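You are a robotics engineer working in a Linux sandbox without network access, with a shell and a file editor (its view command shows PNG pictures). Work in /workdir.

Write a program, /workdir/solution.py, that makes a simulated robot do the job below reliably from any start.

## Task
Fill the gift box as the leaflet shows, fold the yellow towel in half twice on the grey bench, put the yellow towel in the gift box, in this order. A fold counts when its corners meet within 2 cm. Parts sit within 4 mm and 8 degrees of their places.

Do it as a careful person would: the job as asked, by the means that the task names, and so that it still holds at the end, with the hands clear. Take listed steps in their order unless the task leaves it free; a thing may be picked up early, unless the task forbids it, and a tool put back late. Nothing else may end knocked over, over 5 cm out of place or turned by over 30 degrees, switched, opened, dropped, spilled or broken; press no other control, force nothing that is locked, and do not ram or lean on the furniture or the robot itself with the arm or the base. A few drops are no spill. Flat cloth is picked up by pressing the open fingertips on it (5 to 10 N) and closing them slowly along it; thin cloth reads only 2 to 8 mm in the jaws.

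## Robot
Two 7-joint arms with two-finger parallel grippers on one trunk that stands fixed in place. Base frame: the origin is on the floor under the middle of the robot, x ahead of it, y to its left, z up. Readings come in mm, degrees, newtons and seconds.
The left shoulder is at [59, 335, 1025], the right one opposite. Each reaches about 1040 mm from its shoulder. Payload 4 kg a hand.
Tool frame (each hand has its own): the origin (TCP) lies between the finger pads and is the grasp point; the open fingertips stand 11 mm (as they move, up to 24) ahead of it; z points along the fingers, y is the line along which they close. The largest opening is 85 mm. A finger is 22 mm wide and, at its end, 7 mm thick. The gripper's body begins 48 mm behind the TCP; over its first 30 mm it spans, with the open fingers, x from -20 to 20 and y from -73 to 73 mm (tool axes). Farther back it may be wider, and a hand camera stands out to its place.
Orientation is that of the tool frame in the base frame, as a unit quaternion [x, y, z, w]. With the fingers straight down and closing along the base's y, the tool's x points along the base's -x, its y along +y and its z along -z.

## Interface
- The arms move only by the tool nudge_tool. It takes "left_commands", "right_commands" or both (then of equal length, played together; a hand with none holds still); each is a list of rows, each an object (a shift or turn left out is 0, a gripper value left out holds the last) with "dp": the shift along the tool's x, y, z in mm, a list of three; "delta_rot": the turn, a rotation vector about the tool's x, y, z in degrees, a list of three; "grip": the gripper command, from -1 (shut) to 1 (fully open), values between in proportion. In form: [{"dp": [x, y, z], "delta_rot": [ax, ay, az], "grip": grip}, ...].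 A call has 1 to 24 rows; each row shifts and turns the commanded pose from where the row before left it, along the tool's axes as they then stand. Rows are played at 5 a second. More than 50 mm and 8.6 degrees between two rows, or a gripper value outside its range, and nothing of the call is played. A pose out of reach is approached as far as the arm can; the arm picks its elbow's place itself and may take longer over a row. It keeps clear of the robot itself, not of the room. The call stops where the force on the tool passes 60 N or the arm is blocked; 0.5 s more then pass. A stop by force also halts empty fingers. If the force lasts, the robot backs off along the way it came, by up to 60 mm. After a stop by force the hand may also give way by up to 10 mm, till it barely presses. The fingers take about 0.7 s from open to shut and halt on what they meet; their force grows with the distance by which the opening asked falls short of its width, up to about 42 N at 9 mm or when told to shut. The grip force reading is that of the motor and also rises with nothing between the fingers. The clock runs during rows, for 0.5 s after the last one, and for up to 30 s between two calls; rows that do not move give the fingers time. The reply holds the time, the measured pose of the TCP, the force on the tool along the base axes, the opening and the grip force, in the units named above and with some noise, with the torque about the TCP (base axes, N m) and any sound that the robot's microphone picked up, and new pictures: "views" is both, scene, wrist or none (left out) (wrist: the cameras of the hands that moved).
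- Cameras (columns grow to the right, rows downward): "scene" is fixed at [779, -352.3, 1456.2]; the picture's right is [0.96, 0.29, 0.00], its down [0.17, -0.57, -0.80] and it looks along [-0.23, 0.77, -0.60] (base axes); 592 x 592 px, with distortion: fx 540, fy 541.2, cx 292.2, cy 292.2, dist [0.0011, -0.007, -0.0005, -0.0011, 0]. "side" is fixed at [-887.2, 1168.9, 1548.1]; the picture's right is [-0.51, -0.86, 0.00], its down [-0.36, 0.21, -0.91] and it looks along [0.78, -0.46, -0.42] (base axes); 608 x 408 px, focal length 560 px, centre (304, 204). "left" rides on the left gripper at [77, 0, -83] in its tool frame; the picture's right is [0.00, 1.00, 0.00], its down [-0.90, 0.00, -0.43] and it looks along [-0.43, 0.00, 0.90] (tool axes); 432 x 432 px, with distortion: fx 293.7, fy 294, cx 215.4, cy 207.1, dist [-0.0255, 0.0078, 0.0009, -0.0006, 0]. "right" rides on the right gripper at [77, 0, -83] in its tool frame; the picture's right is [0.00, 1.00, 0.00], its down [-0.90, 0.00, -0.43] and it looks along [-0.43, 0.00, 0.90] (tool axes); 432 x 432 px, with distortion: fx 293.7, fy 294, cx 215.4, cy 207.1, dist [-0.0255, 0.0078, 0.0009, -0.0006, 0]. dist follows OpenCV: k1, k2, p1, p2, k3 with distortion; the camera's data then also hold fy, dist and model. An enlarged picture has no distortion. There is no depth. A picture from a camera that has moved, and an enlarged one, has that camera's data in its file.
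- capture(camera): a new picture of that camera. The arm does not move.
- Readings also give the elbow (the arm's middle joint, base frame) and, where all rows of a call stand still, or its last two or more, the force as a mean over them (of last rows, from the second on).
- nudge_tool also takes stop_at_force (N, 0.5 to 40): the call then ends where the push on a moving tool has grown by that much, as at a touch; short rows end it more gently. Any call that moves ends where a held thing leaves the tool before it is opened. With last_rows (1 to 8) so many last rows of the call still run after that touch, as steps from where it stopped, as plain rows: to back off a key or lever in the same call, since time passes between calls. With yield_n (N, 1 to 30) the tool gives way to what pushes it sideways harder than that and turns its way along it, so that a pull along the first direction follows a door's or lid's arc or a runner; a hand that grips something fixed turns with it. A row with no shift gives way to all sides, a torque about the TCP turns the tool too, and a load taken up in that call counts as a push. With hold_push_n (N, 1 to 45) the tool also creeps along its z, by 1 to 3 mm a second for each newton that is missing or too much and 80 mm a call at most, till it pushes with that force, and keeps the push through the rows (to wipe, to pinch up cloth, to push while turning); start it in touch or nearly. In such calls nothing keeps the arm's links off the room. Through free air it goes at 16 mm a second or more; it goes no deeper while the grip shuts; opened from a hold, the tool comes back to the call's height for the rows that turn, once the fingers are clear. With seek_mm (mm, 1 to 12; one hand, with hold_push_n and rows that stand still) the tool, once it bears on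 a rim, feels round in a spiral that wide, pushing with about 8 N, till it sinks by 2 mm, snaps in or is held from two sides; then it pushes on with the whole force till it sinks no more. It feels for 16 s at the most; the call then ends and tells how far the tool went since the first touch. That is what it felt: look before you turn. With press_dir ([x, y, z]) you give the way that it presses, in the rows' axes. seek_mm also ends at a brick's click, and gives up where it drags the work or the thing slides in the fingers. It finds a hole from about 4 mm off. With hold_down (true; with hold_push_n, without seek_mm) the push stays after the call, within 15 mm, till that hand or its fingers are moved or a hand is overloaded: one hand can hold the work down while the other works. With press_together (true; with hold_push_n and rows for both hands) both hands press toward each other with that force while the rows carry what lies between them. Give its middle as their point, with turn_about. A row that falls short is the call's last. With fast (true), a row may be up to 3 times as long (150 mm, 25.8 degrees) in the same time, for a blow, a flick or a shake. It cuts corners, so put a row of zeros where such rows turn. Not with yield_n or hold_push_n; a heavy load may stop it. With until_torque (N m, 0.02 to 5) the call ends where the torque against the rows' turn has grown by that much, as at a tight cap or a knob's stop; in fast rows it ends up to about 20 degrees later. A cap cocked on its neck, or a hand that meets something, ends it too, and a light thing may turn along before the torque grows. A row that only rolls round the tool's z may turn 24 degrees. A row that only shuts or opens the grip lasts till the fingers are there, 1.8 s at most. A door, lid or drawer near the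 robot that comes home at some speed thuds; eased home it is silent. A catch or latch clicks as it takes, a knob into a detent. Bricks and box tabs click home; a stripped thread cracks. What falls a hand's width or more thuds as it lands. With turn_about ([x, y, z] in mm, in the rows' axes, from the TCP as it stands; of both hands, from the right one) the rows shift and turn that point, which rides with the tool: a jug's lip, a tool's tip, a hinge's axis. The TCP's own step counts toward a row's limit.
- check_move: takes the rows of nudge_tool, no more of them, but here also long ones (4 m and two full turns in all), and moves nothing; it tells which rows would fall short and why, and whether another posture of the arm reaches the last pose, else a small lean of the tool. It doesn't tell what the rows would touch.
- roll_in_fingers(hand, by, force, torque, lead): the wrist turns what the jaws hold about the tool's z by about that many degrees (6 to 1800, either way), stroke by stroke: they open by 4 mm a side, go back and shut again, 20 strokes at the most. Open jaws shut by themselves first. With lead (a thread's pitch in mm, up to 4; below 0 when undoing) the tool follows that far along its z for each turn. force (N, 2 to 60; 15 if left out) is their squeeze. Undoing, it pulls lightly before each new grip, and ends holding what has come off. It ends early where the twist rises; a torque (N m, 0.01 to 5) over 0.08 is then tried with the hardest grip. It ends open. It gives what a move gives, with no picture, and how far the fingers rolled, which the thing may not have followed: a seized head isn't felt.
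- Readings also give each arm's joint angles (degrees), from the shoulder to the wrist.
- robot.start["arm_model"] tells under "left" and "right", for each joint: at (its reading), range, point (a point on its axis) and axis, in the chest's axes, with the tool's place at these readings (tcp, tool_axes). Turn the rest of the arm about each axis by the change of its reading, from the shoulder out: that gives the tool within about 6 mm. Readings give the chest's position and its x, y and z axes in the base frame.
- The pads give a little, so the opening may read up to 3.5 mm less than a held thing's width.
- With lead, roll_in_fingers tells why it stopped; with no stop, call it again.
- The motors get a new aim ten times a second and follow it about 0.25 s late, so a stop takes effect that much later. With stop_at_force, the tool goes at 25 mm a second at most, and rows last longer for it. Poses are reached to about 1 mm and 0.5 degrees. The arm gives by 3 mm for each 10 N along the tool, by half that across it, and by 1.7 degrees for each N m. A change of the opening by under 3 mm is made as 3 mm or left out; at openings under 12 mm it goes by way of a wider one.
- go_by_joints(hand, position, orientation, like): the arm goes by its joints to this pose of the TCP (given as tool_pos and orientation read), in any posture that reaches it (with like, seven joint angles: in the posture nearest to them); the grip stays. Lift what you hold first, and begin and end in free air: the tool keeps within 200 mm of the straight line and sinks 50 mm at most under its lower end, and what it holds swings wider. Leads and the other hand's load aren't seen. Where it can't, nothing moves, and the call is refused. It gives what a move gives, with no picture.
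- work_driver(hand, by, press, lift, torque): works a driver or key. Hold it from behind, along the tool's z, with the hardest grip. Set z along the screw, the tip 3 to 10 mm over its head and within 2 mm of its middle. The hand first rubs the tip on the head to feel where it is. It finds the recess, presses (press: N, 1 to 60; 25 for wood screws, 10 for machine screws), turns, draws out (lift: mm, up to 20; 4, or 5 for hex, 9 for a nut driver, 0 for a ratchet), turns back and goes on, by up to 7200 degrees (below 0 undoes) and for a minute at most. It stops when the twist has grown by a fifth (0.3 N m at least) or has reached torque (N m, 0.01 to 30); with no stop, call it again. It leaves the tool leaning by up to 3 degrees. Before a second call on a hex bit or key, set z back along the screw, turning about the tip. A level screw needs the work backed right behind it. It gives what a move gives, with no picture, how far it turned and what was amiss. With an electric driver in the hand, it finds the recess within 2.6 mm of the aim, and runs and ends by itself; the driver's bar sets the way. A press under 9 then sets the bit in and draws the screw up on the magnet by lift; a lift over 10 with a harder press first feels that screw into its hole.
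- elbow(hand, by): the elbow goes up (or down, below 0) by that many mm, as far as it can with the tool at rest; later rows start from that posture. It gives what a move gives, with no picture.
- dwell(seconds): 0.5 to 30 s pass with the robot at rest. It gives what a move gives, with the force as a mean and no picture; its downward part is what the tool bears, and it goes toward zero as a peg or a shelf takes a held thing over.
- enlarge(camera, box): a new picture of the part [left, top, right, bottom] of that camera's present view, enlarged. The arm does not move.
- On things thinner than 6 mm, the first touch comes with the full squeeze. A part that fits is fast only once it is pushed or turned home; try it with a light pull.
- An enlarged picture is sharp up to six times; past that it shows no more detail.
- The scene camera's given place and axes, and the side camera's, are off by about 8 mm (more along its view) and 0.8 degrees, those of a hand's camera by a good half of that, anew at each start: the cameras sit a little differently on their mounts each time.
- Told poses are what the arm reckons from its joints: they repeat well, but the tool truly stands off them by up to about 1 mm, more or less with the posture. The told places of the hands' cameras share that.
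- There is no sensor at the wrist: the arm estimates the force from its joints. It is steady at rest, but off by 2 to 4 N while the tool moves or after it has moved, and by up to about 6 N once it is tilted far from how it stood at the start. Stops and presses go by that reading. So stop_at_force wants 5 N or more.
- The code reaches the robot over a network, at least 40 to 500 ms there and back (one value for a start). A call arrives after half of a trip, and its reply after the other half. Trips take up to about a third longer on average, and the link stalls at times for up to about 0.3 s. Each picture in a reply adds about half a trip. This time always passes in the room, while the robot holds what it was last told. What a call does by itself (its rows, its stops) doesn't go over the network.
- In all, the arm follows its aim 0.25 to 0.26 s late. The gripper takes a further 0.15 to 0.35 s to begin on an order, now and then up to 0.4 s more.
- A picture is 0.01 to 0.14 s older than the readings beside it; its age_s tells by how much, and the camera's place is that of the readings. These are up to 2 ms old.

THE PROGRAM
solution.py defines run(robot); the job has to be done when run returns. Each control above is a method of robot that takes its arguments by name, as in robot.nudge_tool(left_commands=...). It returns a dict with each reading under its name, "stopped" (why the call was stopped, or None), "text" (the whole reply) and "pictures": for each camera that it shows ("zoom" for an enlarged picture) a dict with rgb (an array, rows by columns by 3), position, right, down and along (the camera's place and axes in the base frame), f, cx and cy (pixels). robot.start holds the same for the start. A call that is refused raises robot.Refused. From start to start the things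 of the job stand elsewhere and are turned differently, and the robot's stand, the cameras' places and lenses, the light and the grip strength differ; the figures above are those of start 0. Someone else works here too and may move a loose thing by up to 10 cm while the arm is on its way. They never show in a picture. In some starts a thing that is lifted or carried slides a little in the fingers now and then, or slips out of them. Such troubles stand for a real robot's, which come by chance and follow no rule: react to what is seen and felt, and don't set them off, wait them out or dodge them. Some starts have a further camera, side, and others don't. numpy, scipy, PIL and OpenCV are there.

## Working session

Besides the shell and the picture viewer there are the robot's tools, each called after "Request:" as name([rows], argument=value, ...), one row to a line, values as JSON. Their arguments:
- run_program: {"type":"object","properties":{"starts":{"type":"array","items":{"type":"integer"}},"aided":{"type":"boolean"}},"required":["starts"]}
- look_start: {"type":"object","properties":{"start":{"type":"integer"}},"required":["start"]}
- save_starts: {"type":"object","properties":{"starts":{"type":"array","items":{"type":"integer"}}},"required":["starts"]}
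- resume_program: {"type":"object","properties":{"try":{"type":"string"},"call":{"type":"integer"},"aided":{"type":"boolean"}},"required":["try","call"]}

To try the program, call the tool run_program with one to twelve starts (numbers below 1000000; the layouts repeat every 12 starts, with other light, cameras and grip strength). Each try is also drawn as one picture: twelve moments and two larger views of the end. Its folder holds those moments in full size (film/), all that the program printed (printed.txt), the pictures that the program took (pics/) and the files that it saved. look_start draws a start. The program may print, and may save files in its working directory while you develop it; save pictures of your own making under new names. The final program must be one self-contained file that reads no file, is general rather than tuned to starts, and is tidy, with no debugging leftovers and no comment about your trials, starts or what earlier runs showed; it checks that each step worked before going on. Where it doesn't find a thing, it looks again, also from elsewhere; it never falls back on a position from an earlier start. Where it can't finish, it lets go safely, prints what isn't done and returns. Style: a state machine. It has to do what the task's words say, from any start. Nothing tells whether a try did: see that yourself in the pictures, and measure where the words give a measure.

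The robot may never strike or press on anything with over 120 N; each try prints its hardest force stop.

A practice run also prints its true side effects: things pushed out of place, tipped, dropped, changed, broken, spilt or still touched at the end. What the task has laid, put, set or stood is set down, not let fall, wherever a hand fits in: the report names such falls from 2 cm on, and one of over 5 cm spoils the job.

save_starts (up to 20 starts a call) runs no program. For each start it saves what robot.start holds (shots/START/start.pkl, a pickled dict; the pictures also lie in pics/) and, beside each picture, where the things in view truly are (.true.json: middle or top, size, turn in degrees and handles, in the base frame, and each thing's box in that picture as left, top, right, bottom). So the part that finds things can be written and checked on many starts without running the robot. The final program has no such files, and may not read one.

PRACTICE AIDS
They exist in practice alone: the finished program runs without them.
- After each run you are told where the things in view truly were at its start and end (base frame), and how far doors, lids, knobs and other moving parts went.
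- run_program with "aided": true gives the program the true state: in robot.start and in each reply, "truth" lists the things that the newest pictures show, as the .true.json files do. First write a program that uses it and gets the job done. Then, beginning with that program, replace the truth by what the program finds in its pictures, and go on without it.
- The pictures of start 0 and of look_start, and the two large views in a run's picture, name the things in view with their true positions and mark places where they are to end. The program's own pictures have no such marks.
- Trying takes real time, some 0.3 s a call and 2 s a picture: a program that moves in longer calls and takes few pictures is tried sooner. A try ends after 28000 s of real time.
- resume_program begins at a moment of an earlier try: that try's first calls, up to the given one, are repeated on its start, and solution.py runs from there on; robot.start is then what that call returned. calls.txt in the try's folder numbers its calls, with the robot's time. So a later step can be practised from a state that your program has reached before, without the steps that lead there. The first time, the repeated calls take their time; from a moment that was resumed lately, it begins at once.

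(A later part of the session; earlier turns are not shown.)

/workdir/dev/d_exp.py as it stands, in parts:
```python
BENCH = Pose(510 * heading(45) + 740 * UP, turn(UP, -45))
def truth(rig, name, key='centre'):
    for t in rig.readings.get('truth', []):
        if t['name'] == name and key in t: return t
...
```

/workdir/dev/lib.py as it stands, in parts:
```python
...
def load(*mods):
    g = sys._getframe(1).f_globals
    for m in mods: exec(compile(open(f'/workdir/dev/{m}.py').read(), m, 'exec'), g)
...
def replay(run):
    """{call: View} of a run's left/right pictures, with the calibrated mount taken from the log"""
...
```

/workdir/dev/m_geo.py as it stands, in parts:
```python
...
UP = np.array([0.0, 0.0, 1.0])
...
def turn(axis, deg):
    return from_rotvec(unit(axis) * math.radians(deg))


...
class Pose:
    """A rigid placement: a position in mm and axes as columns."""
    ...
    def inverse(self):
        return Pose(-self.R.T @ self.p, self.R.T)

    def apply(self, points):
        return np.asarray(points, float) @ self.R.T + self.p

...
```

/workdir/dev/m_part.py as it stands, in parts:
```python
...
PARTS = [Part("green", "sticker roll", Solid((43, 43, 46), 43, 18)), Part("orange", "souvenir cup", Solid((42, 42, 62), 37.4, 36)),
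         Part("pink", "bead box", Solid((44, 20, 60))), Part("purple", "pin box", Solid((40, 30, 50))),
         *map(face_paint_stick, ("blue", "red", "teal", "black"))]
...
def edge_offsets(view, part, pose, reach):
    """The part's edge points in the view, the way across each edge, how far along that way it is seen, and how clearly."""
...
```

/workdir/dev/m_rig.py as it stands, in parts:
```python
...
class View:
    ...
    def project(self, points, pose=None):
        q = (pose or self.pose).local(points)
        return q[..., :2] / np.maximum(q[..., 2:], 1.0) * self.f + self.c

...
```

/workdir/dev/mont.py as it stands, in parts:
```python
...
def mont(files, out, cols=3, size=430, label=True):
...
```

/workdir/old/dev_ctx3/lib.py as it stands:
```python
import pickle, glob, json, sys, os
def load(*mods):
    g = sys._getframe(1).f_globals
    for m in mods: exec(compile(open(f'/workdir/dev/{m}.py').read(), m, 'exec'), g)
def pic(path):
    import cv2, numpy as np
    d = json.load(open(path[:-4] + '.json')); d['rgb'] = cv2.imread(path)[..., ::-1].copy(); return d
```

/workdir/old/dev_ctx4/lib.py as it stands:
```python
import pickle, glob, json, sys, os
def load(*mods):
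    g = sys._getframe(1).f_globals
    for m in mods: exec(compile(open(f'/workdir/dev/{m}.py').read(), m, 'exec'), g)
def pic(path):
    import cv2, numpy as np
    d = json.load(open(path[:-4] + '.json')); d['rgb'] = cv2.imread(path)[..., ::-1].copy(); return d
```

```bash
cd /workdir/dev; cat m_out.py m_cloth.py e23.py
```

```text
# ---------------------------------------------------------------- seeing the towel

SHORT, LONG = 280.0, 420.0


def towel_mask(view):
    r, g, b = np.moveaxis(balanced(view), 2, 0)
    depth, hue = (g - b) / (g + 15), (g - b) / np.maximum(r - b, 1.0)
    sure = (depth > 0.5) & (hue > 0.55) & (hue < 1.4)
    likely = sure | ((depth > 0.2) & (hue > 0.68) & (hue < 1.4))
    likely |= (depth > 0.17) & (hue > 0.55) & (hue < 1.4) & (ndimage.distance_transform_edt(~ndimage.binary_opening(likely)) < 6)
    labels, n = ndimage.label(cv2.morphologyEx(likely.astype(np.uint8), cv2.MORPH_OPEN, np.ones((3, 3))))
    votes = np.bincount(labels[sure & (labels > 0)], minlength=2)
    if votes.max() < 60:
        raise Trouble("the towel is not in view")
    return ndimage.binary_fill_holes(labels == votes.argmax())


def contour(mask):
    return max(cv2.findContours(mask.astype(np.uint8), cv2.RETR_EXTERNAL, cv2.CHAIN_APPROX_NONE)[0], key=len)[:, 0].astype(float)


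def resample(points, step):
    closed = np.vstack([points, points[:1]])
    s = np.concatenate([[0], np.cumsum(np.linalg.norm(np.diff(closed, axis=0), axis=1))])
    t = np.arange(0, s[-1], step)
    return np.column_stack([np.interp(t, s, closed[:, i]) for i in range(points.shape[1])])


def outline(view, z):
    points = view.on_level(ndimage.gaussian_filter1d(contour(towel_mask(view)), 1.2, axis=0, mode="wrap"), z)
    if cv2.contourArea(points[:, :2].astype(np.float32), oriented=True) < 0:
        points = points[::-1]
    return resample(points, 2.0)


class Tip:
    """A convex corner of an outline, with the two edges that leave it."""

    def __init__(self, ring, i):
        self.edges, self.runs, self.paths, middles, self.bend = [], [], [], [], 0.0
        for way in (1, -1):
            path = ring[(i + way * np.arange(min(170, len(ring) // 2))) % len(ring)]
            near = path[3:17]
            d = np.linalg.svd(near - near.mean(axis=0))[2][0]
            d = d * np.sign(d @ (near[-1] - near[0]))
            self.bend = max(self.bend, np.abs((near - near.mean(axis=0)) @ np.cross(UP, d)).max())
            n = 17
            while n < len(path):
                chord = unit(path[n] - path[3])
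                if np.abs((path[3:n] - path[3]) @ np.cross(UP, chord)).max() > 2.0 + 0.05 * n:
                    break
                n += 1
            self.edges.append(d), self.runs.append(2.0 * max(n - 3, 10)), self.paths.append(path), middles.append(near.mean(axis=0))
        self.angle = angle_between(*self.edges)
        t = np.linalg.lstsq(np.column_stack([self.edges[0], -self.edges[1]]), middles[1] - middles[0], rcond=None)[0]
        self.p = middles[0] + t[0] * self.edges[0]
        self.blunt = norm(self.p - ring[i])
        if self.blunt > 5:
            self.p = ring[i]
        self.inward = unit(unit(self.paths[0][14] - self.p) + unit(self.paths[1][14] - self.p))
        self.flaw = abs(self.angle - 90) / 12 + max(0, self.blunt - 2.5) / 2 + max(0, self.bend - 0.8) / 1.0


def tips(ring):
    ahead, behind = unit(np.roll(ring, -8, axis=0) - ring), unit(ring - np.roll(ring, 8, axis=0))
    bend = np.degrees(np.arctan2(np.cross(behind, ahead)[:, 2], (behind * ahead).sum(axis=1)))
    peaks = np.flatnonzero((bend == ndimage.maximum_filter1d(bend, 13, mode="wrap")) & (bend > 45))
    return [Tip(ring, i) for i in peaks]


def near_end(ring):
    """The tips at the left and the right end of the side of the outline that faces the robot."""
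    front = [t for t in tips(ring) if t.p[1] < ring[:, 1].min() + 110]
    if not front:
        return None, None
    return min(front, key=lambda t: 0.7 * t.p[1] + t.p[0]), min(front, key=lambda t: 0.7 * t.p[1] - t.p[0])


def near_hem(ring):
    """The ends of a whole short hem that lies flat and faces the robot, or None."""
    a, b = near_end(ring)
    if a is None or not SHORT - 20 < norm(b.p - a.p) < SHORT + 25:
        return None
    hem = Pose(a.p, turn(UP, azimuth(b.p - a.p)))
    x, y, _ = hem.local(ring).T
    front = (x > 20) & (x < SHORT - 20) & (y < 50)
    sides = [(y > 15) & (y < 80) & (np.abs(x - end) < 60) for end in (0, SHORT)]
    if min(side.sum() for side in sides) < 15 or np.ptp(y[front]) > 14 or max(np.ptp(x[side]) for side in sides) > 20:
        return None
    slope, start = np.polyfit(x[front], y[front], 1)
    ends = [np.median(x[side & (y < 45)]) for side in sides]
    return [hem.apply([end, start + slope * end, 0]) for end in ends] if abs(ends[1] - ends[0] - SHORT) < 14 else None


class Oblong:
    """The rectangle that fits an outline: its frame at the near left corner, its size, and how well it is filled."""

    def __init__(self, ring):
        flat = ring[:, :2].astype(np.float32)
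        R = turn(UP, (cv2.minAreaRect(flat)[2] + 45) % 90 - 45)
        for _ in range(2):
            local = ring @ R
            low, high = local.min(axis=0), local.max(axis=0)
            inner = (local > low + 0.12 * (high - low)) & (local < high - 0.12 * (high - low))
            lower = local < (low + high) / 2
            sides = [[local[inner[:, 1 - i] & (lower[:, i] == first)] for first in (True, False)] for i in (0, 1)]
            slopes = [np.polyfit(side[:, 1 - i], side[:, i], 1)[0] * (1 if i else -1) for i in (0, 1) for side in sides[i]]
            R, fitted = R @ turn(UP, math.degrees(np.median(slopes))), R
        low, high = ([np.median(sides[i][k][:, i]) for i in (0, 1)] for k in (0, 1))
        self.frame, self.size = Pose(fitted @ [*low, 0.0], fitted), np.subtract(high, low)
        self.overall = np.ptp(local[:, :2], axis=0)
        self.fill = cv2.contourArea(flat) / self.overall.prod()


# ---------------------------------------------------------------- handling the towel

ALONG, AWAY = heading(0), heading(90)
SINGLE_LAYER = 6.2
PARKED = Pose([260.0, -230.0, 280.0], tool_down(100, 10))


def fingertip(R):
    """The lowest edge of the shut fingertips, in the tool's frame."""
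    return np.array([np.clip(-63 * R[2, 0], -11, 11), 0.0, 24.0])


def touching(arm, touch, R, about=None, span=708.0):
    """The pose with the fingertips at `touch`, leaned from R about the axis no more than the arm's reach demands."""
    about = np.cross(level(touch - arm.kin.shoulder), UP) if about is None else about
    for lean in sorted(range(-85, 86), key=abs):
        leaned = turn(about, lean) @ R
        pose = Pose(touch - leaned @ fingertip(leaned), leaned)
        if leaned[2, 2] < 0 and 258 < arm.kin.span(pose) < span:
            return pose
    raise Trouble(f"the {arm.name} hand cannot reach the towel")


class Pinch:
    """Where and how a hand takes up cloth: the pose at the touch, the opening, and its drift per mm of closing."""

    def __init__(self, pose, opening, drift=np.zeros(3), clear=20.0):
        self.pose, self.opening, self.drift, self.clear = pose, opening, drift, clear

    @classmethod
    def at_corner(cls, arm, tip, camera_side, lean=0.0):
        R = tool_down(camera_side, lean)
        pose = touching(arm, at_height(tip.p + 16 * tip.inward, 0), R, R[:, 1], 712)
        return cls(pose, 48.0, R[:, 1] * np.clip(1.41 * R[:, 1] @ tip.inward, -1, 1) * 0.42, 22.0 if tip.flaw < 1 else 45.0)

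    @classmethod
    def across(cls, arm, edge, inward, R, about, bite=38.0, drift=0.0, clear=20.0):
        """One finger comes down beside the edge, the other one `bite` inside it."""
        pose = touching(arm, at_height(edge + inward * (bite - 12) / 2, 0), R, about, 718)
        return cls(pose, bite + 12, inward * drift, clear)


class Cloth:
    """Both hands' work on the towel, in the free lane between the board and the box."""

    def __init__(self, rig, board_edge, box_edge):
        self.rig, self.left, self.right = rig, rig.left, rig.right
        self.bounds = board_edge, box_edge
        self.lane = Pose([min(max(box_edge - 200, board_edge + 150, -10), box_edge - 165), 0.0, 0.0])

    def spot(self, x, y, z):
        return self.lane.apply([x, y, z])

    def grasp(self, arm):
        return arm.pose.apply(fingertip(arm.pose.R))

    def apart(self):
        return norm(self.grasp(self.left) - self.grasp(self.right))

    def holding(self, *arms):
        if any(arm.width < 1.3 for arm in arms):
            raise Trouble("the towel slipped from the fingers")

    def stand_by(self):
        """The right hand waits before the bench with the front of the lane in its camera's view."""
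        pose = Pose(self.spot(175, -60, 170), tool_down(135, 38))
        if self.right.misses(pose):
            self.rig.travel(self.right, pose, opening=50.0)

    def survey(self, x=0.0, y=110.0, z=4.0):
        self.rig.travel(self.left, Pose(self.spot(x, y, 300), tool_down(90, 18)), opening=85.0)
        return outline(self.rig.look("left"), z)

    def make_room(self):
        self.rig.travel(self.left, Pose(self.spot(-280, 130, 280), tool_down(90, 10)))

    def pinch(self, pinches, push=7.0):
        rig = self.rig
        for arm, pinch in pinches.items():
            rig.travel(arm, pinch.pose.shifted((pinch.clear + 55) * UP), [pinch.pose], opening=pinch.opening)
        rig.go({arm: [pinch.pose.shifted(pinch.clear * UP)] for arm, pinch in pinches.items()})
        rows = {}
        for arm, pinch in pinches.items():
            rig.move({arm: [pinch.pose.backed(finger_reach(pinch.opening) - 24).shifted(-3 * UP)]}, speed=25, stop_at_force=5)
            openings = [*np.linspace(pinch.opening, 12, 7), 0.0]
            rows[f"{arm.name}_commands"] = [
                {"grip": grip_command(b), "dp": (pinch.pose.R.T @ pinch.drift * (a - max(b, 6)) + [0, 0, 0.01]).tolist()}
                for a, b in zip(openings, openings[1:])] + [{}] * 3
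        rig.call("nudge_tool", **rows, hold_push_n=push)
        for arm in pinches:
            arm.opening = 0.0
            note('PINCH', arm.name, 'w', arm.width, self.grasp(arm).round(), 'lean', angle_between(arm.pose.R[:, 2], -UP), near_corner(rig, self.grasp(arm)))  #D
        self.holding(*pinches)

    def let_go(self, *arms):
        self.rig.grip(arms, 50.0)
        self.withdraw(*arms)

    def withdraw(self, *arms):
        self.rig.move({arm: [arm.pose.backed(45).shifted(15 * UP), arm.pose.backed(70).shifted(60 * UP)] for arm in arms})

    def two_hands(self, frame, left_x, right_x, way, speed=180.0, facing=40.0):
        """Both hands carry the towel through (y, z, left lean, right lean), their cameras turned inward by `facing`."""
        ahead, axis = azimuth(frame.R[:, 1]), frame.R[:, 0]
        left = [touching(self.left, frame.apply([left_x, y, z]), tool_down(ahead - facing, lean, ahead), axis) for y, z, lean, _ in way]
        right = [touching(self.right, frame.apply([right_x, y, z]), tool_down(ahead + facing, lean, ahead), axis, 712) for y, z, _, lean in way]
        self.rig.go({self.left: left, self.right: right}, speed=speed)
        self.holding(self.left, self.right)

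    def set_down(self):
        """Lowers whatever the hands hold into the lane and lets go."""
        held = [arm for arm in (self.left, self.right) if arm.opening == 0 and arm.width > 1.3]
        for arm in (self.left, self.right):
            if arm not in held and arm.pose.p[2] < 140:
                self.let_go(arm)
        if self.right not in held:
            self.stand_by()
        if held:
            if self.left not in held:
                self.make_room()
            ways = {}
            for arm in held:
                x = 0 if len(held) == 1 else 90 if arm is self.right else -90
                high = max(self.grasp(arm)[2], 60)
                ways[arm] = [touching(arm, self.spot(x, y, z), tool_down(90)) for y, z in ((100, high), (190, 45))]
            self.rig.move(ways, speed=150.0)
            self.let_go(*held)

    # Opening out

    def free_tips(self, ring):
        return [t for t in tips(ring) if -10 < t.p[1] < 335 and t.angle < 150 and self.bounds[0] + 5 < t.p[0] < self.bounds[1] - 30]

    def tell(self, found):  #D
        held = self.grasp(self.right)  #D
        note('TIPS', ' '.join(f'({t.p[0]:.0f},{t.p[1]:.0f} f{t.flaw:.1f} d{norm(t.p - held):.0f} {near_corner(self.rig, t.p)})' for t in found))  #D

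    def pinch_left(self, tip, low=20.0, high=160.0, lean=0.0):
        side = np.clip(wrap(azimuth(tip.inward) - 90) + 90, low, high)
        return {self.left: Pinch.at_corner(self.left, tip, side, lean)}

    def pinch_right(self, tip):
        outward = azimuth(tip.p - self.right.kin.shoulder)
        return {self.right: Pinch.at_corner(self.right, tip, outward + np.clip(wrap(azimuth(tip.inward) - outward), -2, 18))}

    def pinch_top(self, ring):
        R = tool_down(90)
        return {self.left: Pinch(touching(self.left, at_height(ring.mean(axis=0), 0), R, R[:, 1]), 42.0, clear=55.0)}

    def one_hand(self, way, speed=200.0):
        """The left hand carries the towel along the lane through (y, z)."""
        self.rig.go({self.left: [touching(self.left, self.spot(-15, y, z), tool_down(60, 8, 90)) for y, z in way]}, speed=speed)
        self.holding(self.left)

    def wipe_end(self, short):
        """The left hand draws the hanging towel over the bench's edge, so that its lowest corner trails; returns that tip."""
        self.rig.go({self.left: [self.left.pose.shifted(130 * UP)]})
        self.one_hand([(130, 400), (60, 520), (-70, 520), (-70, 170)], 240.0)
        note('HANG', corners(self.rig).round())  #D
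        for stage in [(150, 130), (200, 170), (255, 200), (335, 200)][0 if short else 1:]:
            self.one_hand([stage], 160.0)
            ring = outline(self.rig.look("right"), 4.0)
            if ring[:, 1].min() > 12:
                break
        found = [t for t in self.free_tips(ring) if t.p[1] < min(ring[:, 1].min() + 30, 185)]
        self.tell(found)  #D
        if not found:
            raise Trouble("no end of the towel lies free")
        return min(found, key=lambda t: t.p[1] + 5 * min(t.flaw, 4))

    def stretch(self):
        """Lifts the towel in both hands and draws them apart until it pulls; returns how far apart they are."""
        self.rig.go({arm: [arm.pose.shifted(60 * UP)] for arm in (self.left, self.right) if arm.pose.p[2] < 150})
        width = max(self.apart(), 190.0)
        self.two_hands(self.lane, 140 - width, 140, [(110, 300, 0, 40), (60, 440, 5, 38)])
        if width < 450:
            away = self.left.pose.shifted((455 - width) * -ALONG)
            why = self.rig.move({self.left: [away]}, speed=24.0, stop_at_force=5)
            note('TAUT', width, self.apart(), why and why[:7], self.left.width, self.right.width, corners(self.rig).round())  #D
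            if why:
                self.rig.move({self.left: [self.left.pose.shifted(8 * ALONG)]})
        self.holding(self.left, self.right)
        return self.apart()

    def lay_wide(self, width):
        """Wipes the stretched towel over the bench's edge, lays its hanging corners in front and frees the left hand."""
        depth = np.interp(width, [300, 455], [330, 215])
        self.two_hands(self.lane, 160 - width, 160, [(-65, 400, 0, 25), (-65, depth - 70, 0, 15)], 200.0)
        self.two_hands(self.lane, 160 - width, 160, [(170, depth - 80, 0, 40), (235, depth - 145, 0, 45)], 150.0)
        self.rig.go({self.left: [touching(self.left, self.spot(max(180 - width, -170), 265, 55), tool_down(60))]}, speed=150.0)
        self.let_go(self.left)

    def next_corner(self):
        """The corner that shares a short hem with the one in the right hand, if it lies free."""
        held = self.grasp(self.right)
        found = [t for t in self.free_tips(self.survey(-20)) if t.p[1] < held[1] - 50]
        self.tell(found)  #D
        found = [t for t in found if 170 < norm(t.p - held) < SHORT + 5 and t.p[0] < held[0] - 70 and t.flaw < 2.5]
        return min(found, key=lambda t: t.flaw, default=None)

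    def lay_aside(self):
        self.rig.go({self.right: [touching(self.right, self.spot(120, 230, 45), tool_down(120))]})
        self.let_go(self.right)

    def lay_flat(self, width):
        """Wipes the towel, held by a short hem, over the bench's edge and lays it down with the other hem in front."""
        half = width / 2
        self.two_hands(self.lane, -half, half, [(-60, 440, 15, 35), (-60, 290, 10, 25), (90, 255, 15, 35), (235, 215, 20, 55),
                                                (270, 155, 20, 62), (230, 135, 15, 55), (185, 85, 5, 45), (170, 35, 0, 42)], 150.0)
        self.let_go(self.left, self.right)

    def slide(self, spot, shift):
        """The left hand's shut fingertips press on the towel and draw it over the bench."""
        arm, R = self.left, tool_down(90)
        pose = touching(arm, at_height(spot, 0), R)
        self.rig.travel(arm, pose.shifted(60 * UP), [pose], opening=20.0)
        self.rig.go({arm: [pose.shifted(35 * UP)]})
        self.rig.move({arm: [pose.shifted(-3 * UP)]}, speed=25.0, stop_at_force=5)
        self.rig.move({arm: [arm.pose.shifted(shift)]}, speed=50.0, hold_push_n=4)
        self.rig.move({arm: [arm.pose.shifted(70 * UP)]})

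    # Folding

    def lower_hem(self, expected):
        """The frame at the middle of the hem that lies on the bench, from its left corner as the left hand's camera sees it."""
        corner = expected.apply([-SHORT / 2, 0, 0])
        found = [t for t in tips(outline(self.rig.look("left"), 4.0)) if norm(level(t.p - corner)) < 55 and t.flaw < 3]
        if not found:
            raise Trouble("the towel's lower hem is not where it was laid")
        tip = min(found, key=lambda t: t.flaw)
        hem = tip.paths[0][4:int(min(tip.runs[0], 120) / 2)]
        along = np.linalg.svd(hem - hem.mean(axis=0))[2][0]
        along = unit(level(along * np.sign(along[0])))
        return Pose(at_height(tip.p + along * SHORT / 2, 0), turn(UP, azimuth(along)))

    def fold_once(self, a, b):
        """Takes the near hem by its ends a and b, lays the other hem in front and folds the first one down on it."""
        along = unit(level(b - a))
        inward = np.cross(UP, along)
        ahead = azimuth(inward)
        self.pinch({self.left: Pinch.across(self.left, a + 14 * along, inward, tool_down(ahead - 90, 2, ahead), inward),
                    self.right: Pinch.across(self.right, b - 14 * along, inward, tool_down(ahead + 90, 2, ahead), along)})
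        if max(self.left.width, self.right.width) > SINGLE_LAYER + 0.6:
            raise Trouble("the near edge of the towel is not a single layer")
        half = self.apart() / 2
        self.two_hands(self.lane, -half, half, [(50, 50, 0, 10), (50, 200, 0, 30), (10, 400, 15, 35), (-60, 400, 15, 25)], 200.0, 90.0)
        self.two_hands(self.lane, -half, half, [(-60, 270, 10, 15), (90, 235, 20, 35), (242, 225, 30, 60), (270, 150, 30, 65),
                                                (205, 160, 25, 55), (170, 145, 15, 45), (125, 105, 0, 35)], 150.0, 90.0)
        hem = self.lower_hem(Pose(self.spot(0, 20, 0)))
        note('HEM', hem.apply([[-140, 0, 0], [140, 0, 0]])[:, :2].round(), corners(self.rig).round())  #D
        self.two_hands(hem, -half - 8, half - 8, [(65, 60, 0, 25), (38, 24, 0, 20)], 110.0, 90.0)
        self.slip_out([self.left, self.right], hem.R @ [0, -20, 12], 50.0)

    def slip_out(self, arms, shift, opening):
        """Opens the fingers while they move off the cloth's edge, and lifts them."""
        self.rig.move({arm: [arm.pose.shifted(shift * [0.4, 0.4, 0.25]), arm.pose.shifted(shift)] for arm in arms}, speed=40.0, opening=opening)
        self.rig.move({arm: [arm.pose.shifted(40 * UP), arm.pose.shifted(40 * UP).backed(55)] for arm in arms})

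    def fold_again(self, sheet):
        """Takes the right edge of the folded towel in both hands and lays it on the left one."""
        frame, (width, length) = sheet.frame, sheet.size
        inward, ahead = -frame.R[:, 0], frame.R[:, 1]

        def axes(tilt, lean):
            return turn(frame.R[:, 0], lean) @ tool_down(azimuth(ahead), tilt, azimuth(inward))

        far, near = frame.apply([width, length - 24, 0]), frame.apply([width, 14, 0])
        self.pinch({self.left: Pinch.across(self.left, far, inward, axes(7, 0), inward, drift=0.5),
                    self.right: Pinch.across(self.right, near, inward, axes(7, 20), inward, drift=0.5)})
        half = width / 2
        shy = np.clip(-0.2 * (frame.p[0] + 140), 0, 10)
        way = [(45, 25, 5, 5, 25), (80, 70, 0, 0, 30), (half, half - 38, 0, 5, 33), (half + 45, 75, 0, 10 + shy, 32), (width - 52, 42, 0, 15 + shy, 30)]
        self.rig.go({self.left: [touching(self.left, far + d * inward + z * UP, axes(tilt, 0), inward) for d, z, tilt, _, _ in way],
                     self.right: [touching(self.right, near + d * inward + z * UP, axes(tilt, lean), inward, 716) for d, z, _, tilt, lean in way]},
                    speed=100.0)
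        self.holding(self.left, self.right)
        self.slip_out([self.left, self.right], 45 * inward + 5 * UP, 55.0)

    def carry(self, stack, bay):
        """Takes the folded towel by its open end and lays it along the box's bay, given as the frame of its floor."""
        arm, width = self.left, stack.size[0]
        self.rig.travel(self.right, PARKED)
        inward, grip = stack.frame.R[:, 1], 0.42 * width
        ahead = azimuth(inward)
        self.pinch({arm: Pinch.across(arm, stack.frame.apply([grip, 0, 0]), inward, tool_down(ahead - 90, 16, ahead), inward,
                                      bite=48.0, drift=0.5, clear=32.0)}, push=8.0)
        skew = 90 - angle_between(arm.pose.R[:, 0], UP)
        start = self.grasp(arm)
        self.rig.go({arm: [touching(arm, start + [0, 0, z] + d * inward, turn(inward, -skew) @ tool_down(ahead - 90, tilt, ahead), inward)
                           for d, z, tilt in ((15, 45, 10), (70, 150, 5), (120, 260, 0))]}, speed=110.0)
        self.holding(arm)
        note('LIFTED', arm.width, skew, corners(self.rig).round())  #D
        if bay.R[:, 1] @ (bay.p - arm.kin.shoulder) < 0:
            bay = Pose(bay.p, bay.R @ turn(UP, 180))
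        ahead = azimuth(bay.R[:, 1])
        way = [touching(arm, bay.apply([grip - width / 2, y, z]), tool_down(ahead - 90, tilt, ahead), span=716)
               for y, z, tilt in ((95, 290, 0), (105, 185, 0), (70, 150, 0), (5, 100, 0), (-35, 62, 3), (-52, 32, 5))]
        self.rig.travel(arm, way[0], way[1:])
        self.holding(arm)
        self.rig.go({arm: way[1:2]}, speed=110.0)  #D
        note('OVER', bay.local(corners(self.rig)).round(), angle_between(arm.pose.R[:, 2], -UP)); self.rig.look_at('scene', bay.p + 80 * UP, 220)  #D
        self.rig.go({arm: way[1:]}, speed=110.0)
        self.slip_out([arm], bay.R @ [0, -18, 14], 58.0)
        note('LAID', bay.local(corners(self.rig)).round()); self.rig.look_at('scene', bay.p, 200)  #D
def run(robot):
    rig = Rig(robot, BENCH)
    if 'scene' not in rig.lenses: rig.look('scene')
    s = Cloth(rig, *true_bounds(rig)); note('MIDDLE', s.lane.p[0], np.array(s.bounds))
    box = truth(rig, 'gift box'); bay = rig.base * Pose(at_height(box['centre'], 744), turn(UP, box['yaw'])) * Pose([49, 0, 0])
    state, rounds = 'open', 0
    while robot.clock < LIMIT + 70 * (state != 'open'):
        try:
            s.stand_by(); ring = s.survey(z=dict(open=4, once=9, twice=14)[state]); note('STATE', state, corners(rig).round())
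            if state != 'open':
                o = Oblong(ring); note('OBLONG', o.frame.p, azimuth(o.frame.R[:, 0]), o.size, o.overall, str(round(o.fill, 3)))
                if state == 'once': s.fold_again(o); state = 'twice'; continue
                s.carry(o, bay); return
            hem = near_hem(ring); found = s.free_tips(ring); s.tell(found)
            if hem:
                note('HEM', np.array(hem))
                if hem[1][1] < 42: s.fold_once(*hem); state = 'once'
                else:
                    mid = (hem[0] + hem[1]) / 2; s.slide(mid + 35 * AWAY, level(s.spot(0, 22, 0) - at_height([mid[0], hem[1][1]], 0)))
                continue
            rounds += 1; top = not found or rounds % 4 == 0
            s.pinch(s.pinch_top(ring) if top else s.pinch_left(min(found, key=lambda t: t.flaw)))
            s.pinch(s.pinch_right(s.wipe_end(top)))
            for turn_ in range(3):
                width = s.stretch()
                if width < SHORT + 5 and turn_: s.lay_flat(width); break
                s.lay_wide(width); tip = s.next_corner() if turn_ < 2 else None
                if tip is None: s.lay_aside(); break
                s.pinch(s.pinch_left(tip, 140, 150, -15))
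        except (Trouble, robot.Refused) as e:
            note('TROUBLE', e); s.set_down(); state = 'open'
LIMIT = 170
```

```bash
cd /workdir/dev; cat t_v.py t_g.py lg cl; ./lg 031_start2 'BOX|CALIB|PART|TAKE|GRIP|HOLD|SEEBOX|IN |SEEK|TROUBLE|ASIDE' 190 | head -70
```

```text
from lib import *
load('m_geo','m_kin','m_rig','d_exp','m_col','m_out','m_box','m_part','m_hand'); from mont import mont
ims=[]
for a in sys.argv[3:]:
    run,ks=a.split(':'); V=replay(run)
    for k in ks.split(','):
        v=V[max(i for i in V if i<=int(k))]; im=v.rgb[...,::-1].copy(); cv2.putText(im,f'{run[-2:]}:{k}',(3,20),0,.7,(0,255,255),2); ims.append(im)
mont(ims,'/workdir/v/a.png',int(sys.argv[1]),int(sys.argv[2]))
from lib import *
import time
load('m_geo','m_kin','m_rig','d_exp','m_col','m_out','m_box','m_part','m_hand','m_plan'); from mont import mont
base=BENCH.inverse(); note=lambda *a:None
class R_: pass
def layout(s):
    T=things(s)
    for k,(p,r) in views(f'029_start{s}').items():
        for t in r.get('truth',[]):
            if 'centre' in t: T.setdefault(t['name'].split()[0],t)
    return T
F=pickle.load(open('fits030b.pkl','rb')); F2=pickle.load(open('fits030c.pkl','rb'))
if __name__=='__main__':
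  print(len(hand_points(40)))
  for s in map(int,sys.argv[1:]):
    r=R_(); r.start=pickle.load(open(f'/workdir/shots/{s}/start.pkl','rb')); rig=Rig(r,BENCH); T=layout(s)
    fl=lambda k:Pose(at_height(base.apply(T[k]['centre']),0),turn(UP,T[k]['yaw']+45.))
    box,board,leaf=fl('gift'),fl('keepsake'),fl('leaflet'); P={}
    for p in PARTS:
        t=T[p.colour]; R=turn(UP,t['yaw']+45.)
        if t['tilt']>3: R=(F[s,p.colour] if (s,p.colour) in F else F2[f'o{s}',p.colour])[1]
        if p.reversible and R[2,2]<-.3: R=R@OVER.R
        P[p]=Pose(base.apply(t['centre']),frame(R[:,2],-UP) if p.solid.foot and t['tilt']>3 else R)
    c=leaf.apply([-210,-96,0]); c2=leaf.apply([210,-96,0])
    fixed=[(so,board*Pose(m)) for so,m in Board.pieces]+box_obstacles(box)+[(Solid((450,100,330)),Pose([c[0]+215,min(c[1],c2[1])-5,0],turn([1,0,0],-30))*Pose([0,50,150]))]
    C=base.apply(T['yellow']['corners']); (x,y),size,yaw=cv2.minAreaRect(C[:,:2].astype(np.float32)); fixed.append((Solid((size[0]-15,size[1]-15,60)),Pose([x,y,30],turn(UP,yaw))))
    out=[]
    for p in PARTS:
        t0=time.time(); obs=fixed+[(q.solid,P[q]) for q in PARTS if q is not p]; b=plan_move(rig.left,p,P[p],alike(p,box*seat(p)),obs)
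        ly='L' if T[p.colour]['tilt']>45 else 'l' if T[p.colour]['tilt']>5 else ''
        d=lambda b:f"{b.cost:.1f} t{b.grasp.tilt},{b.grasp.down},c{b.grasp.contact} g{b.take.clearance(obs,12):.0f}/{b.put.clearance(obs,12):.0f}" if b else 'NONE'
        txt=d(b)
        if not b or b.cost>6: a=plan_aside(rig.left,p,P[p],obs); txt+=' ASIDE '+d(a)+(str(a.put.pose.p.round()) if a else '')
        if ly or not b or b.cost>2.5: out.append(f"{p.colour[:3]}{ly} "+txt+f" {time.time()-t0:.0f}s")
        P[p]=box*seat(p)
    print(s,' | '.join(out))
#!/bin/bash
r=$1; shift; cd /workdir
for d in $(ls -d runs/${r}_*); do echo == $d; grep -v '  \. \|^  File\|^    \|^$\|^Traceback' $d/log.txt | grep "${1:-.}" | sed 's/\.0\b//g; s/, /,/g' | cut -c1-${2:-170}; done
#!/usr/bin/env python3
"""cl RUNDIR from to : compact call list in the bench frame"""
import sys; sys.path.insert(0,'/workdir/dev')
from lib import *
load('m_geo','d_exp')
log=pickle.load(open(glob.glob(f'/workdir/runs/{sys.argv[1]}')[0]+'/log.pkl','rb'))
for i,(n,k,r) in enumerate(log):
    if not int(sys.argv[2])<=i<=int(sys.argv[3]): continue
    o=f"{i} {r.get('clock',0):.1f} {n[:5]} "
    for h in('left','right'):
        if h+'_commands' in k or k.get('hand')==h:
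            R=BENCH.R.T@Rotation.from_quat(r[h+'_orientation']).as_matrix()
            o+=f"{h[0].upper()}{BENCH.local(r[h+'_tool_pos']).round().astype(int).tolist()} ln{angle_between(R[:,2],-UP):.0f} w{r[h+'_width']} J{[round(a) for a in r[h+'_joint angles']]} ".replace(', ',',')
            if len(sys.argv)>4: o+=f"F{(BENCH.R.T@r[h+'_force']).round().astype(int).tolist()} "
    b=[t for t in r.get('truth',[]) if t['name']=='gift box' and 'centre' in t]
    print(o,(r.get('stopped') or '')[:90],b and BENCH.local(b[0]['centre']).round().astype(int)[:2].tolist() or '')ls: cannot access 'runs/031_start2_*': No such file or directory
```

```bash
cd /workdir/dev; ./lg 031 'BOX|CALIB|PART|TAKE|GRIP|HOLD|SEEBOX|IN |SEEK|TROUBLE|ASIDE' 190 | head -5; ./lg 031 'TAKE\|GRIP\|HOLD\|SEEBOX\|IN \|SEEK\|TROUBLE\|ASIDE\|real' 200 | sed -n 1,140p
```

```text
== runs/031_start0
== runs/031_start2
== runs/031_start3
== runs/031_start5
== runs/031_start6
== runs/031_start0
[64 80.5] TAKE green cost 2.2 tilt 0 down 20 open 65 edges 0.44 [1.2,-0.1,0] err[0.3,0.2,0] tilt 0/0
[67 85.9] GRIP 42.8 for 43 20.8 [-0.5,0.8,0.8] [0.2,-0.2,-0.1]
[71 92.1] SEEBOX 149 of 202 [0.5,-0.1,0] 0.5
[72 92.1] HOLD 0.70 [1,0.7,-2.2] [0.2,0.4,-0] prior err[-0.6,0.5,-0.3] tilt 0/0 fit err[0.5,1.1,1.9] tilt 0.5/0
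[75 95.2] SEEBOX 59 of 152 [-1.2,-0.1,0] 1.4
[76 95.2] HOLD 0.73 [0.1,0,-0.3] [0.1,-0.2,-0] prior err[-0,0.9,2.5] tilt 0.1/1 fit err[0.1,0.9,2.8] tilt 0.3/1
[78 98.5] IN stopped in row 8 (left hand): the force on the tool changed  [0.2,0.1,2.6] [1.1,0.1,0.3]
[84 105.8] TAKE orange cost 1 tilt 0 down 32 open 64 edges 0.49 [0.8,-0.7,0] err[-0.2,-0.3,0] tilt 0/0
[87 111] GRIP 40.9 for 42 20.3 [-1.1,-0.4,0] [-0.7,-0.1,0.6]
[91 117.6] SEEBOX 107 of 147 [-0.3,0.6,0] -1.2
[92 117.6] HOLD 0.78 [0.8,0.9,-2.1] [-0.2,0.2,0] prior err[-0.1,1,-0.1] tilt 0.2/0 fit err[1.1,0.7,2] tilt 0.3/0
[95 120.8] SEEBOX 42 of 82 [-0.4,0,0] -0.2
[96 120.8] HOLD 0.70 [-0,0,-0] [-0,-0,0] prior err[0.2,0.8,2.4] tilt 0.2/0 fit err[0.2,0.7,2.4] tilt 0.2/0
[98 123.5] IN stopped in row 5 (left hand): the force on the tool changed  [-0.5,-1.5,18.6] [1.6,-0.5,1]
[99 132.1] SEEK stopped in row 2 (left hand): it sank and bears again,or is held from two sides; the commanded pose is now the measured one [-4.7,-5,2.5] [-1.1,1.2,1]
[105 139.9] TAKE pink cost 0.6 tilt 0 down 32 open 42 edges 0.69 [0.1,-0.4,0] err[0.1,0.3,0] tilt 0/0
[108 146.4] GRIP 19.9 for 20 16.4 [-0.9,-0.4,1.7] [-0.1,-0.5,0.2]
[112 151.6] SEEBOX 119 of 128 [5.1,-5.2,0] -12.3
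[113 151.6] HOLD 0.72 [-0.7,0.7,-0.7] [0,3.5,0.1] prior err[-0.7,-0.6,-0.2] tilt 0.2/0 fit err[-0.2,-1.4,0.5] tilt 3.5/0
[116 154.7] SEEBOX 52 of 98 [0.6,-0.6,0] 0.5
[117 154.7] HOLD 0.86 [0.1,0.1,-0] [0,0.1,-0] prior err[0.4,-1,0.8] tilt 0.1/3 fit err[0.6,-0.9,0.9] tilt 0.1/3
[119 158.2] IN stopped in row 9 (left hand): the force on the tool changed  [0.1,-0.2,2.3] [-1,-0.6,1.5]
[125 167.6] TAKE purple cost 4.6 tilt -90 down 32 open 62 edges 0.68 [1.7,1.2,0] err[0.1,-0.4,0] tilt 90/90
[128 173.3] GRIP 39.5 for 40 15.8 [-0.6,0.7,0.8] [0,-0.7,-1]
[133 178.2] HOLD 0.83 [0.2,0.8,-2] [-0,-0.8,0.1] prior err[-1.2,0.5,-1.4] tilt 90/90 fit err[-0.7,-0.1,0.7] tilt 89.2/90
[135 182.1] ASIDE stopped in row 7 (left hand): the force on the tool changed  [-0.2,0.5,1.3] [-0.2,0.4,2.2]
[143 198.9] TAKE purple cost 4.9 tilt 60 down 32 open 62 edges 0.62 [-0.7,1.6,0] err[-1.2,0.7,-0] tilt 90/90
[146 203.8] GRIP 39.5 for 40 16.4 [1,0.7,0.7] [0.1,-0.2,1]
[148 206.8] TROUBLE it found no way there; nothing moved
[151 211.6] real 369.8
== runs/031_start2
[65 88.1] TAKE green cost 3.6 tilt -30 down 20 open 65 edges 0.51 [1,0.5,0] err[-0,-0.3,0] tilt 0/0
[68 93.5] GRIP 42.8 for 43 18.3 [1.1,-2.1,1.6] [0,-0.1,0.2]
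[72 100.8] SEEBOX 102 of 128 [-1,-0.4,0] 1.5
[73 100.8] HOLD 0.85 [0.3,0.1,-2.4] [-0.1,-0.1,0.1] prior err[-0.7,0.2,0.7] tilt 0.1/0 fit err[-2.2,0.4,2.7] tilt 0.2/0
[76 104.1] SEEBOX 72 of 134 [0.7,-0.5,0] 1.1
[77 104.1] HOLD 0.86 [0.3,0,-0.3] [-0,0.1,0] prior err[-1.8,0.8,2] tilt 0.2/0 fit err[-2.2,0.9,2.1] tilt 0.2/0
[79 106.6] IN stopped in row 3 (left hand): the force on the tool changed  [0.2,-0.4,22] [0.5,-1.3,0.2]
[80 110.4] SEEK stopped in row 2 (left hand): it sank and bears again,or is held from two sides; the commanded pose is now the measured one [-0.1,0.3,2.8] [0.6,-2,1.3]
[86 120.8] TAKE orange cost 2.2 tilt -30 down 32 open 64 edges 0.41 [0.2,-1.8,0] err[-0.1,-0.3,0] tilt 0/0
[89 126.9] GRIP 36.7 for 42 0.1 [-1,-1.6,1.2] [-0.5,-0.4,0.5]
[91 129.9] TROUBLE the fingers did not close on the souvenir cup as they should
[135 172.7] TAKE orange cost 2.3 tilt -30 down 32 open 64 edges 0.49 [0,-0.8,0] err[-0,-0.2,0] tilt 0/0
[138 177.9] GRIP 40.5 for 42 18 [-0.8,-2,-0.2] [-0.2,0.2,0.5]
[144 189.9] SEEBOX 53 of 56 [0.1,-1.1,0] -6.2
[145 189.9] HOLD 0.13 [-1.4,-0.1,-2.9] [-0,-0.4,0] prior err[0.5,0.3,-7.7] tilt 0.3/1 fit err[0.5,0.1,-4.5] tilt 0.6/1
[148 193.2] SEEBOX 52 of 68 [0.1,0.9,0] 2.7
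[149 193.2] HOLD 0.19 [-0.5,0,-2.9] [-0,-0.1,0] prior err[0.2,1.1,-7.9] tilt 0.2/1 fit err[-0.2,0.1,-5.1] tilt 0.1/1
[151 196.6] IN None [0.1,0,-5.8] [1.9,-0.5,1.6]
[159 215.2] TAKE pink cost 1.5 tilt -15 down 32 open 42 edges 0.59 [0.4,-0.5,0] err[0.2,-0.3,0] tilt 0/0
[162 221.2] GRIP 19.6 for 20 17.9 [2,-0.7,1.8] [0.3,-0.4,0.1]
[166 228.1] SEEBOX 104 of 121 [0.7,1.2,0] -0.2
[167 228.1] HOLD 0.67 [-0.7,0.1,-1.3] [-0,3.2,0] prior err[0.4,-0.1,0.1] tilt 0.1/0 fit err[0.7,-0.1,1.5] tilt 3.1/0
[170 231.4] SEEBOX 62 of 101 [0.8,0.5,0] -3.6
[171 231.4] HOLD 0.77 [-0.5,-0,0.9] [-0,0.5,0] prior err[0.9,0.6,1.1] tilt 0.5/3 fit err[1.7,0.5,0.3] tilt 0.9/3
[173 235] IN stopped in row 8 (left hand): the force on the tool changed  [-0.3,0.6,2.3] [1.3,-0.5,0.5]
[181 256] TAKE purple cost 2.6 tilt 15 down 25 open 52 edges 0.74 [-0.8,1.1,0] err[-0.2,0.3,0.7] tilt 15.9/16
[184 261.6] GRIP 29.6 for 30 18.2 [0.1,-0.8,0.7] [-0.2,-0.1,0.6]
[188 268.8] SEEBOX 51 of 93 [-1.7,-0.7,0] 5.2
[189 268.8] HOLD 0.59 [-1.3,0.3,-0.1] [-0,3.8,0] prior err[-1.5,0.6,0.3] tilt 0.2/1 fit err[-2.8,0.4,0.1] tilt 3.9/1
[192 272.9] SEEBOX 14 of 43 [-0.7,1,0] -0.2
[192 272.9] TROUBLE the box has moved
[195 277.2] real 496
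== runs/031_start3
[66 89.9] TAKE green cost 2.1 tilt 0 down 20 open 65 edges 0.46 [0.4,-0.6,0] err[-0.2,-0.7,0] tilt 0/0
[69 95.8] GRIP 42.1 for 43 16.5 [-0.4,1.4,0.6] [-0.6,-0.2,0]
[73 102.3] SEEBOX 148 of 201 [-0.4,0.4,0] 0.5
[74 102.3] HOLD 0.88 [0.9,0.4,-2.8] [0.1,-0.1,0] prior err[-0.6,-0.1,-0.6] tilt 0.3/0 fit err[0.2,0.4,2.2] tilt 0.1/0
[77 106.4] SEEBOX 58 of 150 [0.8,-1.1,0] 0.9
[78 106.4] HOLD 0.75 [0.1,0,-0.2] [0,-0,0] prior err[0.1,-0.4,2.4] tilt 0/0 fit err[0.2,-0.3,2.6] tilt 0.1/0
[80 110.6] IN stopped in row 9 (left hand): the force on the tool changed  [0.6,-0.2,2.9] [-0.8,1.3,1]
[85 118.7] TROUBLE the black face paint stick has moved
[128 163.6] TROUBLE the black face paint stick has moved
[171 207.5] TROUBLE the black face paint stick has moved
[214 253.6] real 482.4
== runs/031_start5
[66 93.5] TAKE green cost 3.7 tilt 30 down 20 open 65 edges 0.50 [-1.1,1.1,0] err[-1.7,-0.4,0] tilt 0/0
[69 99] GRIP 42.9 for 43 19.3 [-0,-2.7,-0.3] [-0.1,0.2,-0.1]
[71 102.1] TROUBLE it found no way there; nothing moved
[71 102.1] real 198.2
== runs/031_start6
[66 103.6] TAKE green cost 3.6 tilt -30 down 20 open 65 edges 0.64 [-0,1,0] err[0.9,0.2,0.2] tilt 21.1/21
[69 110.6] GRIP 42.8 for 43 17.9 [0.1,-0.4,3.3] [-0.5,0.2,0.3]
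[73 117.1] SEEBOX 114 of 118 [-0.7,0.4,0] -0.3
[74 117.1] HOLD 0.86 [0.6,0.3,-2.2] [-0.2,-0.3,0.1] prior err[-1.1,-0.4,0.4] tilt 0.4/1 fit err[-2.6,0.2,2] tilt 0.8/1
[77 121.7] SEEBOX 50 of 95 [1,0.8,0] -0.5
[78 121.7] HOLD 0.82 [0.1,0,-0.1] [-0.1,-0,0.1] prior err[-2.1,0.4,2.2] tilt 0.3/0 fit err[-2.2,0.5,2.2] tilt 0.3/0
[80 125.5] IN stopped in row 4 (left hand): the force on the tool changed  [0.2,0.2,22] [0.4,-1.6,2.9]
[81 139.2] SEEK stopped in row 2 (left hand): it sank and bears again,or is held from two sides; the commanded pose is now the measured one [0.4,-5.9,11] [0.6,0.9,2.6]
[87 148] TAKE orange cost 1 tilt 0 down 32 open 64 edges 0.43 [1.4,-1,0] err[0.8,0.5,0] tilt 0/0
[90 154.6] GRIP 36.7 for 42 0.1 [0.6,0.4,1.5] [-0.6,-0.2,-0.4]
[92 158.1] TROUBLE the fingers did not close on the souvenir cup as they should
[136 212.6] TAKE orange cost 0.9 tilt 0 down 32 open 64 edges 0.53 [0.8,-0.6,0] err[0.6,0.1,0] tilt 0/0
[139 219.6] GRIP 41 for 42 18.1 [1.1,-0.1,0.3] [0.1,-0.1,1.5]
[143 226.6] SEEBOX 84 of 126 [11.3,-3.6,0] 12.1
[144 226.6] HOLD 0.75 [0.7,0.4,-1.7] [-0.2,-0.2,0] prior err[-0.1,-0.4,0.8] tilt 0.4/0 fit err[0.7,-0.3,2.5] tilt 0.2/0
[147 231.3] SEEBOX 57 of 79 [-0.1,0.1,0] -0.3
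[148 231.3] HOLD 0.75 [0.1,0,-0.1] [-0.1,0,0] prior err[1.1,-0.1,3.3] tilt 0.2/0 fit err[1.2,-0.1,3.3] tilt 0.1/0
[150 236] IN stopped in row 8 (left hand): the force on the tool changed  [0.7,-0.5,2.8] [-1,0.1,2.7]
[156 245] TAKE pink cost 0.7 tilt 0 down 32 open 42 edges 0.73 [0.8,-0.5,0] err[-0.1,-0.6,0] tilt 0/0
[159 252.6] GRIP 20.2 for 20 11.9 [-0.6,-0.6,1] [-0.2,0.2,1.2]
[163 259.5] SEEBOX 116 of 130 [0.8,-2.1,0] -0.2
[164 259.5] HOLD 0.85 [-1.1,0.3,-1] [0,3.1,0] prior err[0,-0.5,0.9] tilt 0.2/0 fit err[-0.9,-1.2,1.9] tilt 3.2/0
[167 264.1] SEEBOX 69 of 102 [0.2,-0.6,0] -1
[168 264.1] HOLD 0.84 [-0.6,-0.1,1.2] [0,0.3,-0] prior err[-0.8,-1.3,1.9] tilt 0.1/3 fit err[-1.4,-1.5,0.7] tilt 0.5/3
[170 268.9] IN stopped in row 8 (left hand): the force on the tool changed  [-0.5,0.2,1.8] [-1.6,-0.6,3.5]
[176 279.1] TAKE purple cost 1.6 tilt 0 down 25 open 52 edges 0.62 [0.7,0.7,0] err[-0.1,-0,0.3] tilt 14.1/14
[179 286.5] GRIP 29.9 for 30 11.3 [-1.3,0.1,1.6] [-0.8,0.3,1]
[183 295.2] SEEBOX 107 of 156 [-0.4,1,0] 0.6
[184 295.2] HOLD 0.79 [-0.8,0.3,0] [-0.1,0.2,0.1] prior err[-0.1,-0.3,0.9] tilt 0.3/0 fit err[-0.7,-0.9,0.9] tilt 0.3/0
[187 299.9] SEEBOX 66 of 126 [0.2,-0.2,0] 0.3
[188 299.9] HOLD 0.83 [-0.2,-0,0.2] [-0,0.2,0] prior err[-0.3,-1.1,1.8] tilt 0.2/1 fit err[-0.5,-1.2,1.6] tilt 0.3/1
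[190 305] IN stopped in row 9 (left hand): the force on the tool changed  [0.1,-0.3,1.5] [-1.1,-0.4,2.6]
[196 313.5] TAKE blue cost 0.7 tilt 0 down 32 open 41 edges 0.40 [1.3,-1.9,0] err[0.6,0.1,-0.3] tilt 0/0
[199 320.8] GRIP 18.7 for 19 17.8 [-0.9,-0.5,2.2] [0,-0.2,-1.2]
[203 328.1] SEEBOX 123 of 163 [-1,1.2,0] 0.2
[204 328.1] HOLD 0.65 [-1.6,0.1,-0.9] [0,1.8,-0] prior err[-0.6,-0.1,-1.1] tilt 0.3/0 fit err[-1.8,-1.1,-0.2] tilt 1.6/0
[207 333.6] SEEBOX 65 of 98 [-0.4,-0.3,0] -0.2
[208 333.6] HOLD 0.67 [-0,0.2,0.1] [-0,0.2,0] prior err[-2,-1.6,-0.9] tilt 0.1/2 fit err[-2,-1.7,-1.1] tilt 0.3/2
[210 338.4] IN stopped in row 8 (left hand): the force on the tool changed  [-0.2,0.1,-0.2] [-0.6,-0.9,2]
[216 346.9] TAKE red cost 0.7 tilt 0 down 32 open 41 edges 0.50 [-0.3,-0.7,0] err[0.5,-0.1,-0.3] tilt 0/0
[219 354.1] GRIP 18.7 for 19 18.1 [-0,-0.3,1.7] [-0.1,0,-0]
[223 360.9] SEEBOX 78 of 104 [-0.1,1.1,0] 0.1
[224 360.9] HOLD 0.62 [-1.3,-0,-0.2] [0,1.8,-0] prior err[-0.4,0.2,-1] tilt 0.3/0 fit err[-1.5,-0.2,-0.9] tilt 2/0
[227 365.6] SEEBOX 35 of 55 [-0.2,-0.4,0] 0.6
[228 365.6] HOLD 0.64 [-0.2,0.3,0.2] [-0,0.3,0] prior err[-1.1,-1.2,-0] tilt 0.1/2 fit err[-1.2,-1.5,-0.2] tilt 0.2/2
[230 370.5] IN stopped in row 8 (left hand): the force on the tool changed  [-0.2,-0.4,-0.2] [-1.1,-0.3,2]
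[236 379.6] TAKE teal cost 1.6 tilt -15 down 32 open 41 edges 0.51 [0.7,0.1,0] err[0.7,-0,-0.3] tilt 0/0
[239 386.8] GRIP 18.7 for 19 17.9 [-0.4,-0.1,2.1] [-0.2,0.4,-0.2]
[243 393.7] SEEBOX 90 of 130 [0.6,-1.9,0] -0.7
[244 393.7] HOLD 0.92 [0.4,0.1,-3] [0,-0.8,-0] prior err[-0.4,-0.9,-0.9] tilt 0.1/0 fit err[-1.6,-0.6,1.9] tilt 0.7/0
[247 398.3] SEEBOX 53 of 93 [0.5,0.1,0] 3.2
[248 398.3] HOLD 0.86 [0.4,0,-0.8] [0.1,-0.4,-0] prior err[-1.4,0.1,2] tilt 0.3/1 fit err[-2,0.2,2.6] tilt 0.7/1
[250 403.7] IN stopped in row 8 (left hand): the force on the tool changed  [0.3,0.2,3.4] [-1.6,-0.1,2.8]
[255 413.7] TROUBLE the black face paint stick has moved
[278 454.1] TROUBLE the black face paint stick has moved
[299 493.2] real 804.5
== runs/031_start9
[65 109.3] TAKE green cost 3.6 tilt 30 down 20 open 65 edges 0.66 [-1.5,0,0] err[-1.1,0.4,0] tilt 0/0
```

```bash
cd /workdir/dev; cat > t_h.py <<'E'
from lib import *
load('m_geo','m_kin','m_rig','d_exp','m_col','m_out','m_box','m_part','m_hand'); from mont import mont
note=lambda *a:None
base=BENCH.inverse(); ims=[]; P={p.colour:p for p in PARTS}
for a in sys.argv[1:]:
    run,ks=a.split(':'); V=replay(run)
    for kc in ks.split(','):
        k,c=kc.split('/'); v=V[int(k)]; t=v.truth[c]; part=P[c]
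        pose=Pose(base.apply(t['centre']),turn(UP,t['yaw']+45.))
        im=cv2.resize(v.rgb[...,::-1],None,fx=2,fy=2,interpolation=cv2.INTER_CUBIC)
        pts,ac,off,cl=edge_offsets(v,part,pose,2.0)
        for p,a_,o,w in zip(pts,ac,off,cl):
            cv2.circle(im,tuple((v.project(p)*2+.5).round().astype(int).tolist()),2,(0,255,255),-1)
            if w>.3: cv2.circle(im,tuple((v.project(p+o*a_)*2+.5).round().astype(int).tolist()),2,(0,0,255),-1)
        print(k,c,t['size'],t['tilt'],v.rgb.shape,v.f)
        ims.append(im)
mont(ims,'/workdir/v/a.png',3,620)
E
python3 t_h.py 031_start6:144/orange,164/pink,184/purple,204/blue,244/teal 031_start3:74/green
```

```text
144 orange [42.0, 41.0, 62.0] 0 (432, 432, 3) [605.3 605.3]
164 pink [44.0, 20.0, 60.0] 0 (432, 432, 3) [623.3 623.3]
184 purple [40.0, 30.0, 50.0] 0 (432, 432, 3) [712.6 712.6]
204 blue [19.0, 19.0, 70.0] 0 (432, 432, 3) [582.7 582.7]
244 teal [19.0, 19.0, 70.0] 0 (432, 432, 3) [583.2 583.2]
74 green [43.0, 43.0, 46.0] 0 (432, 432, 3) [745.8 745.8]
```

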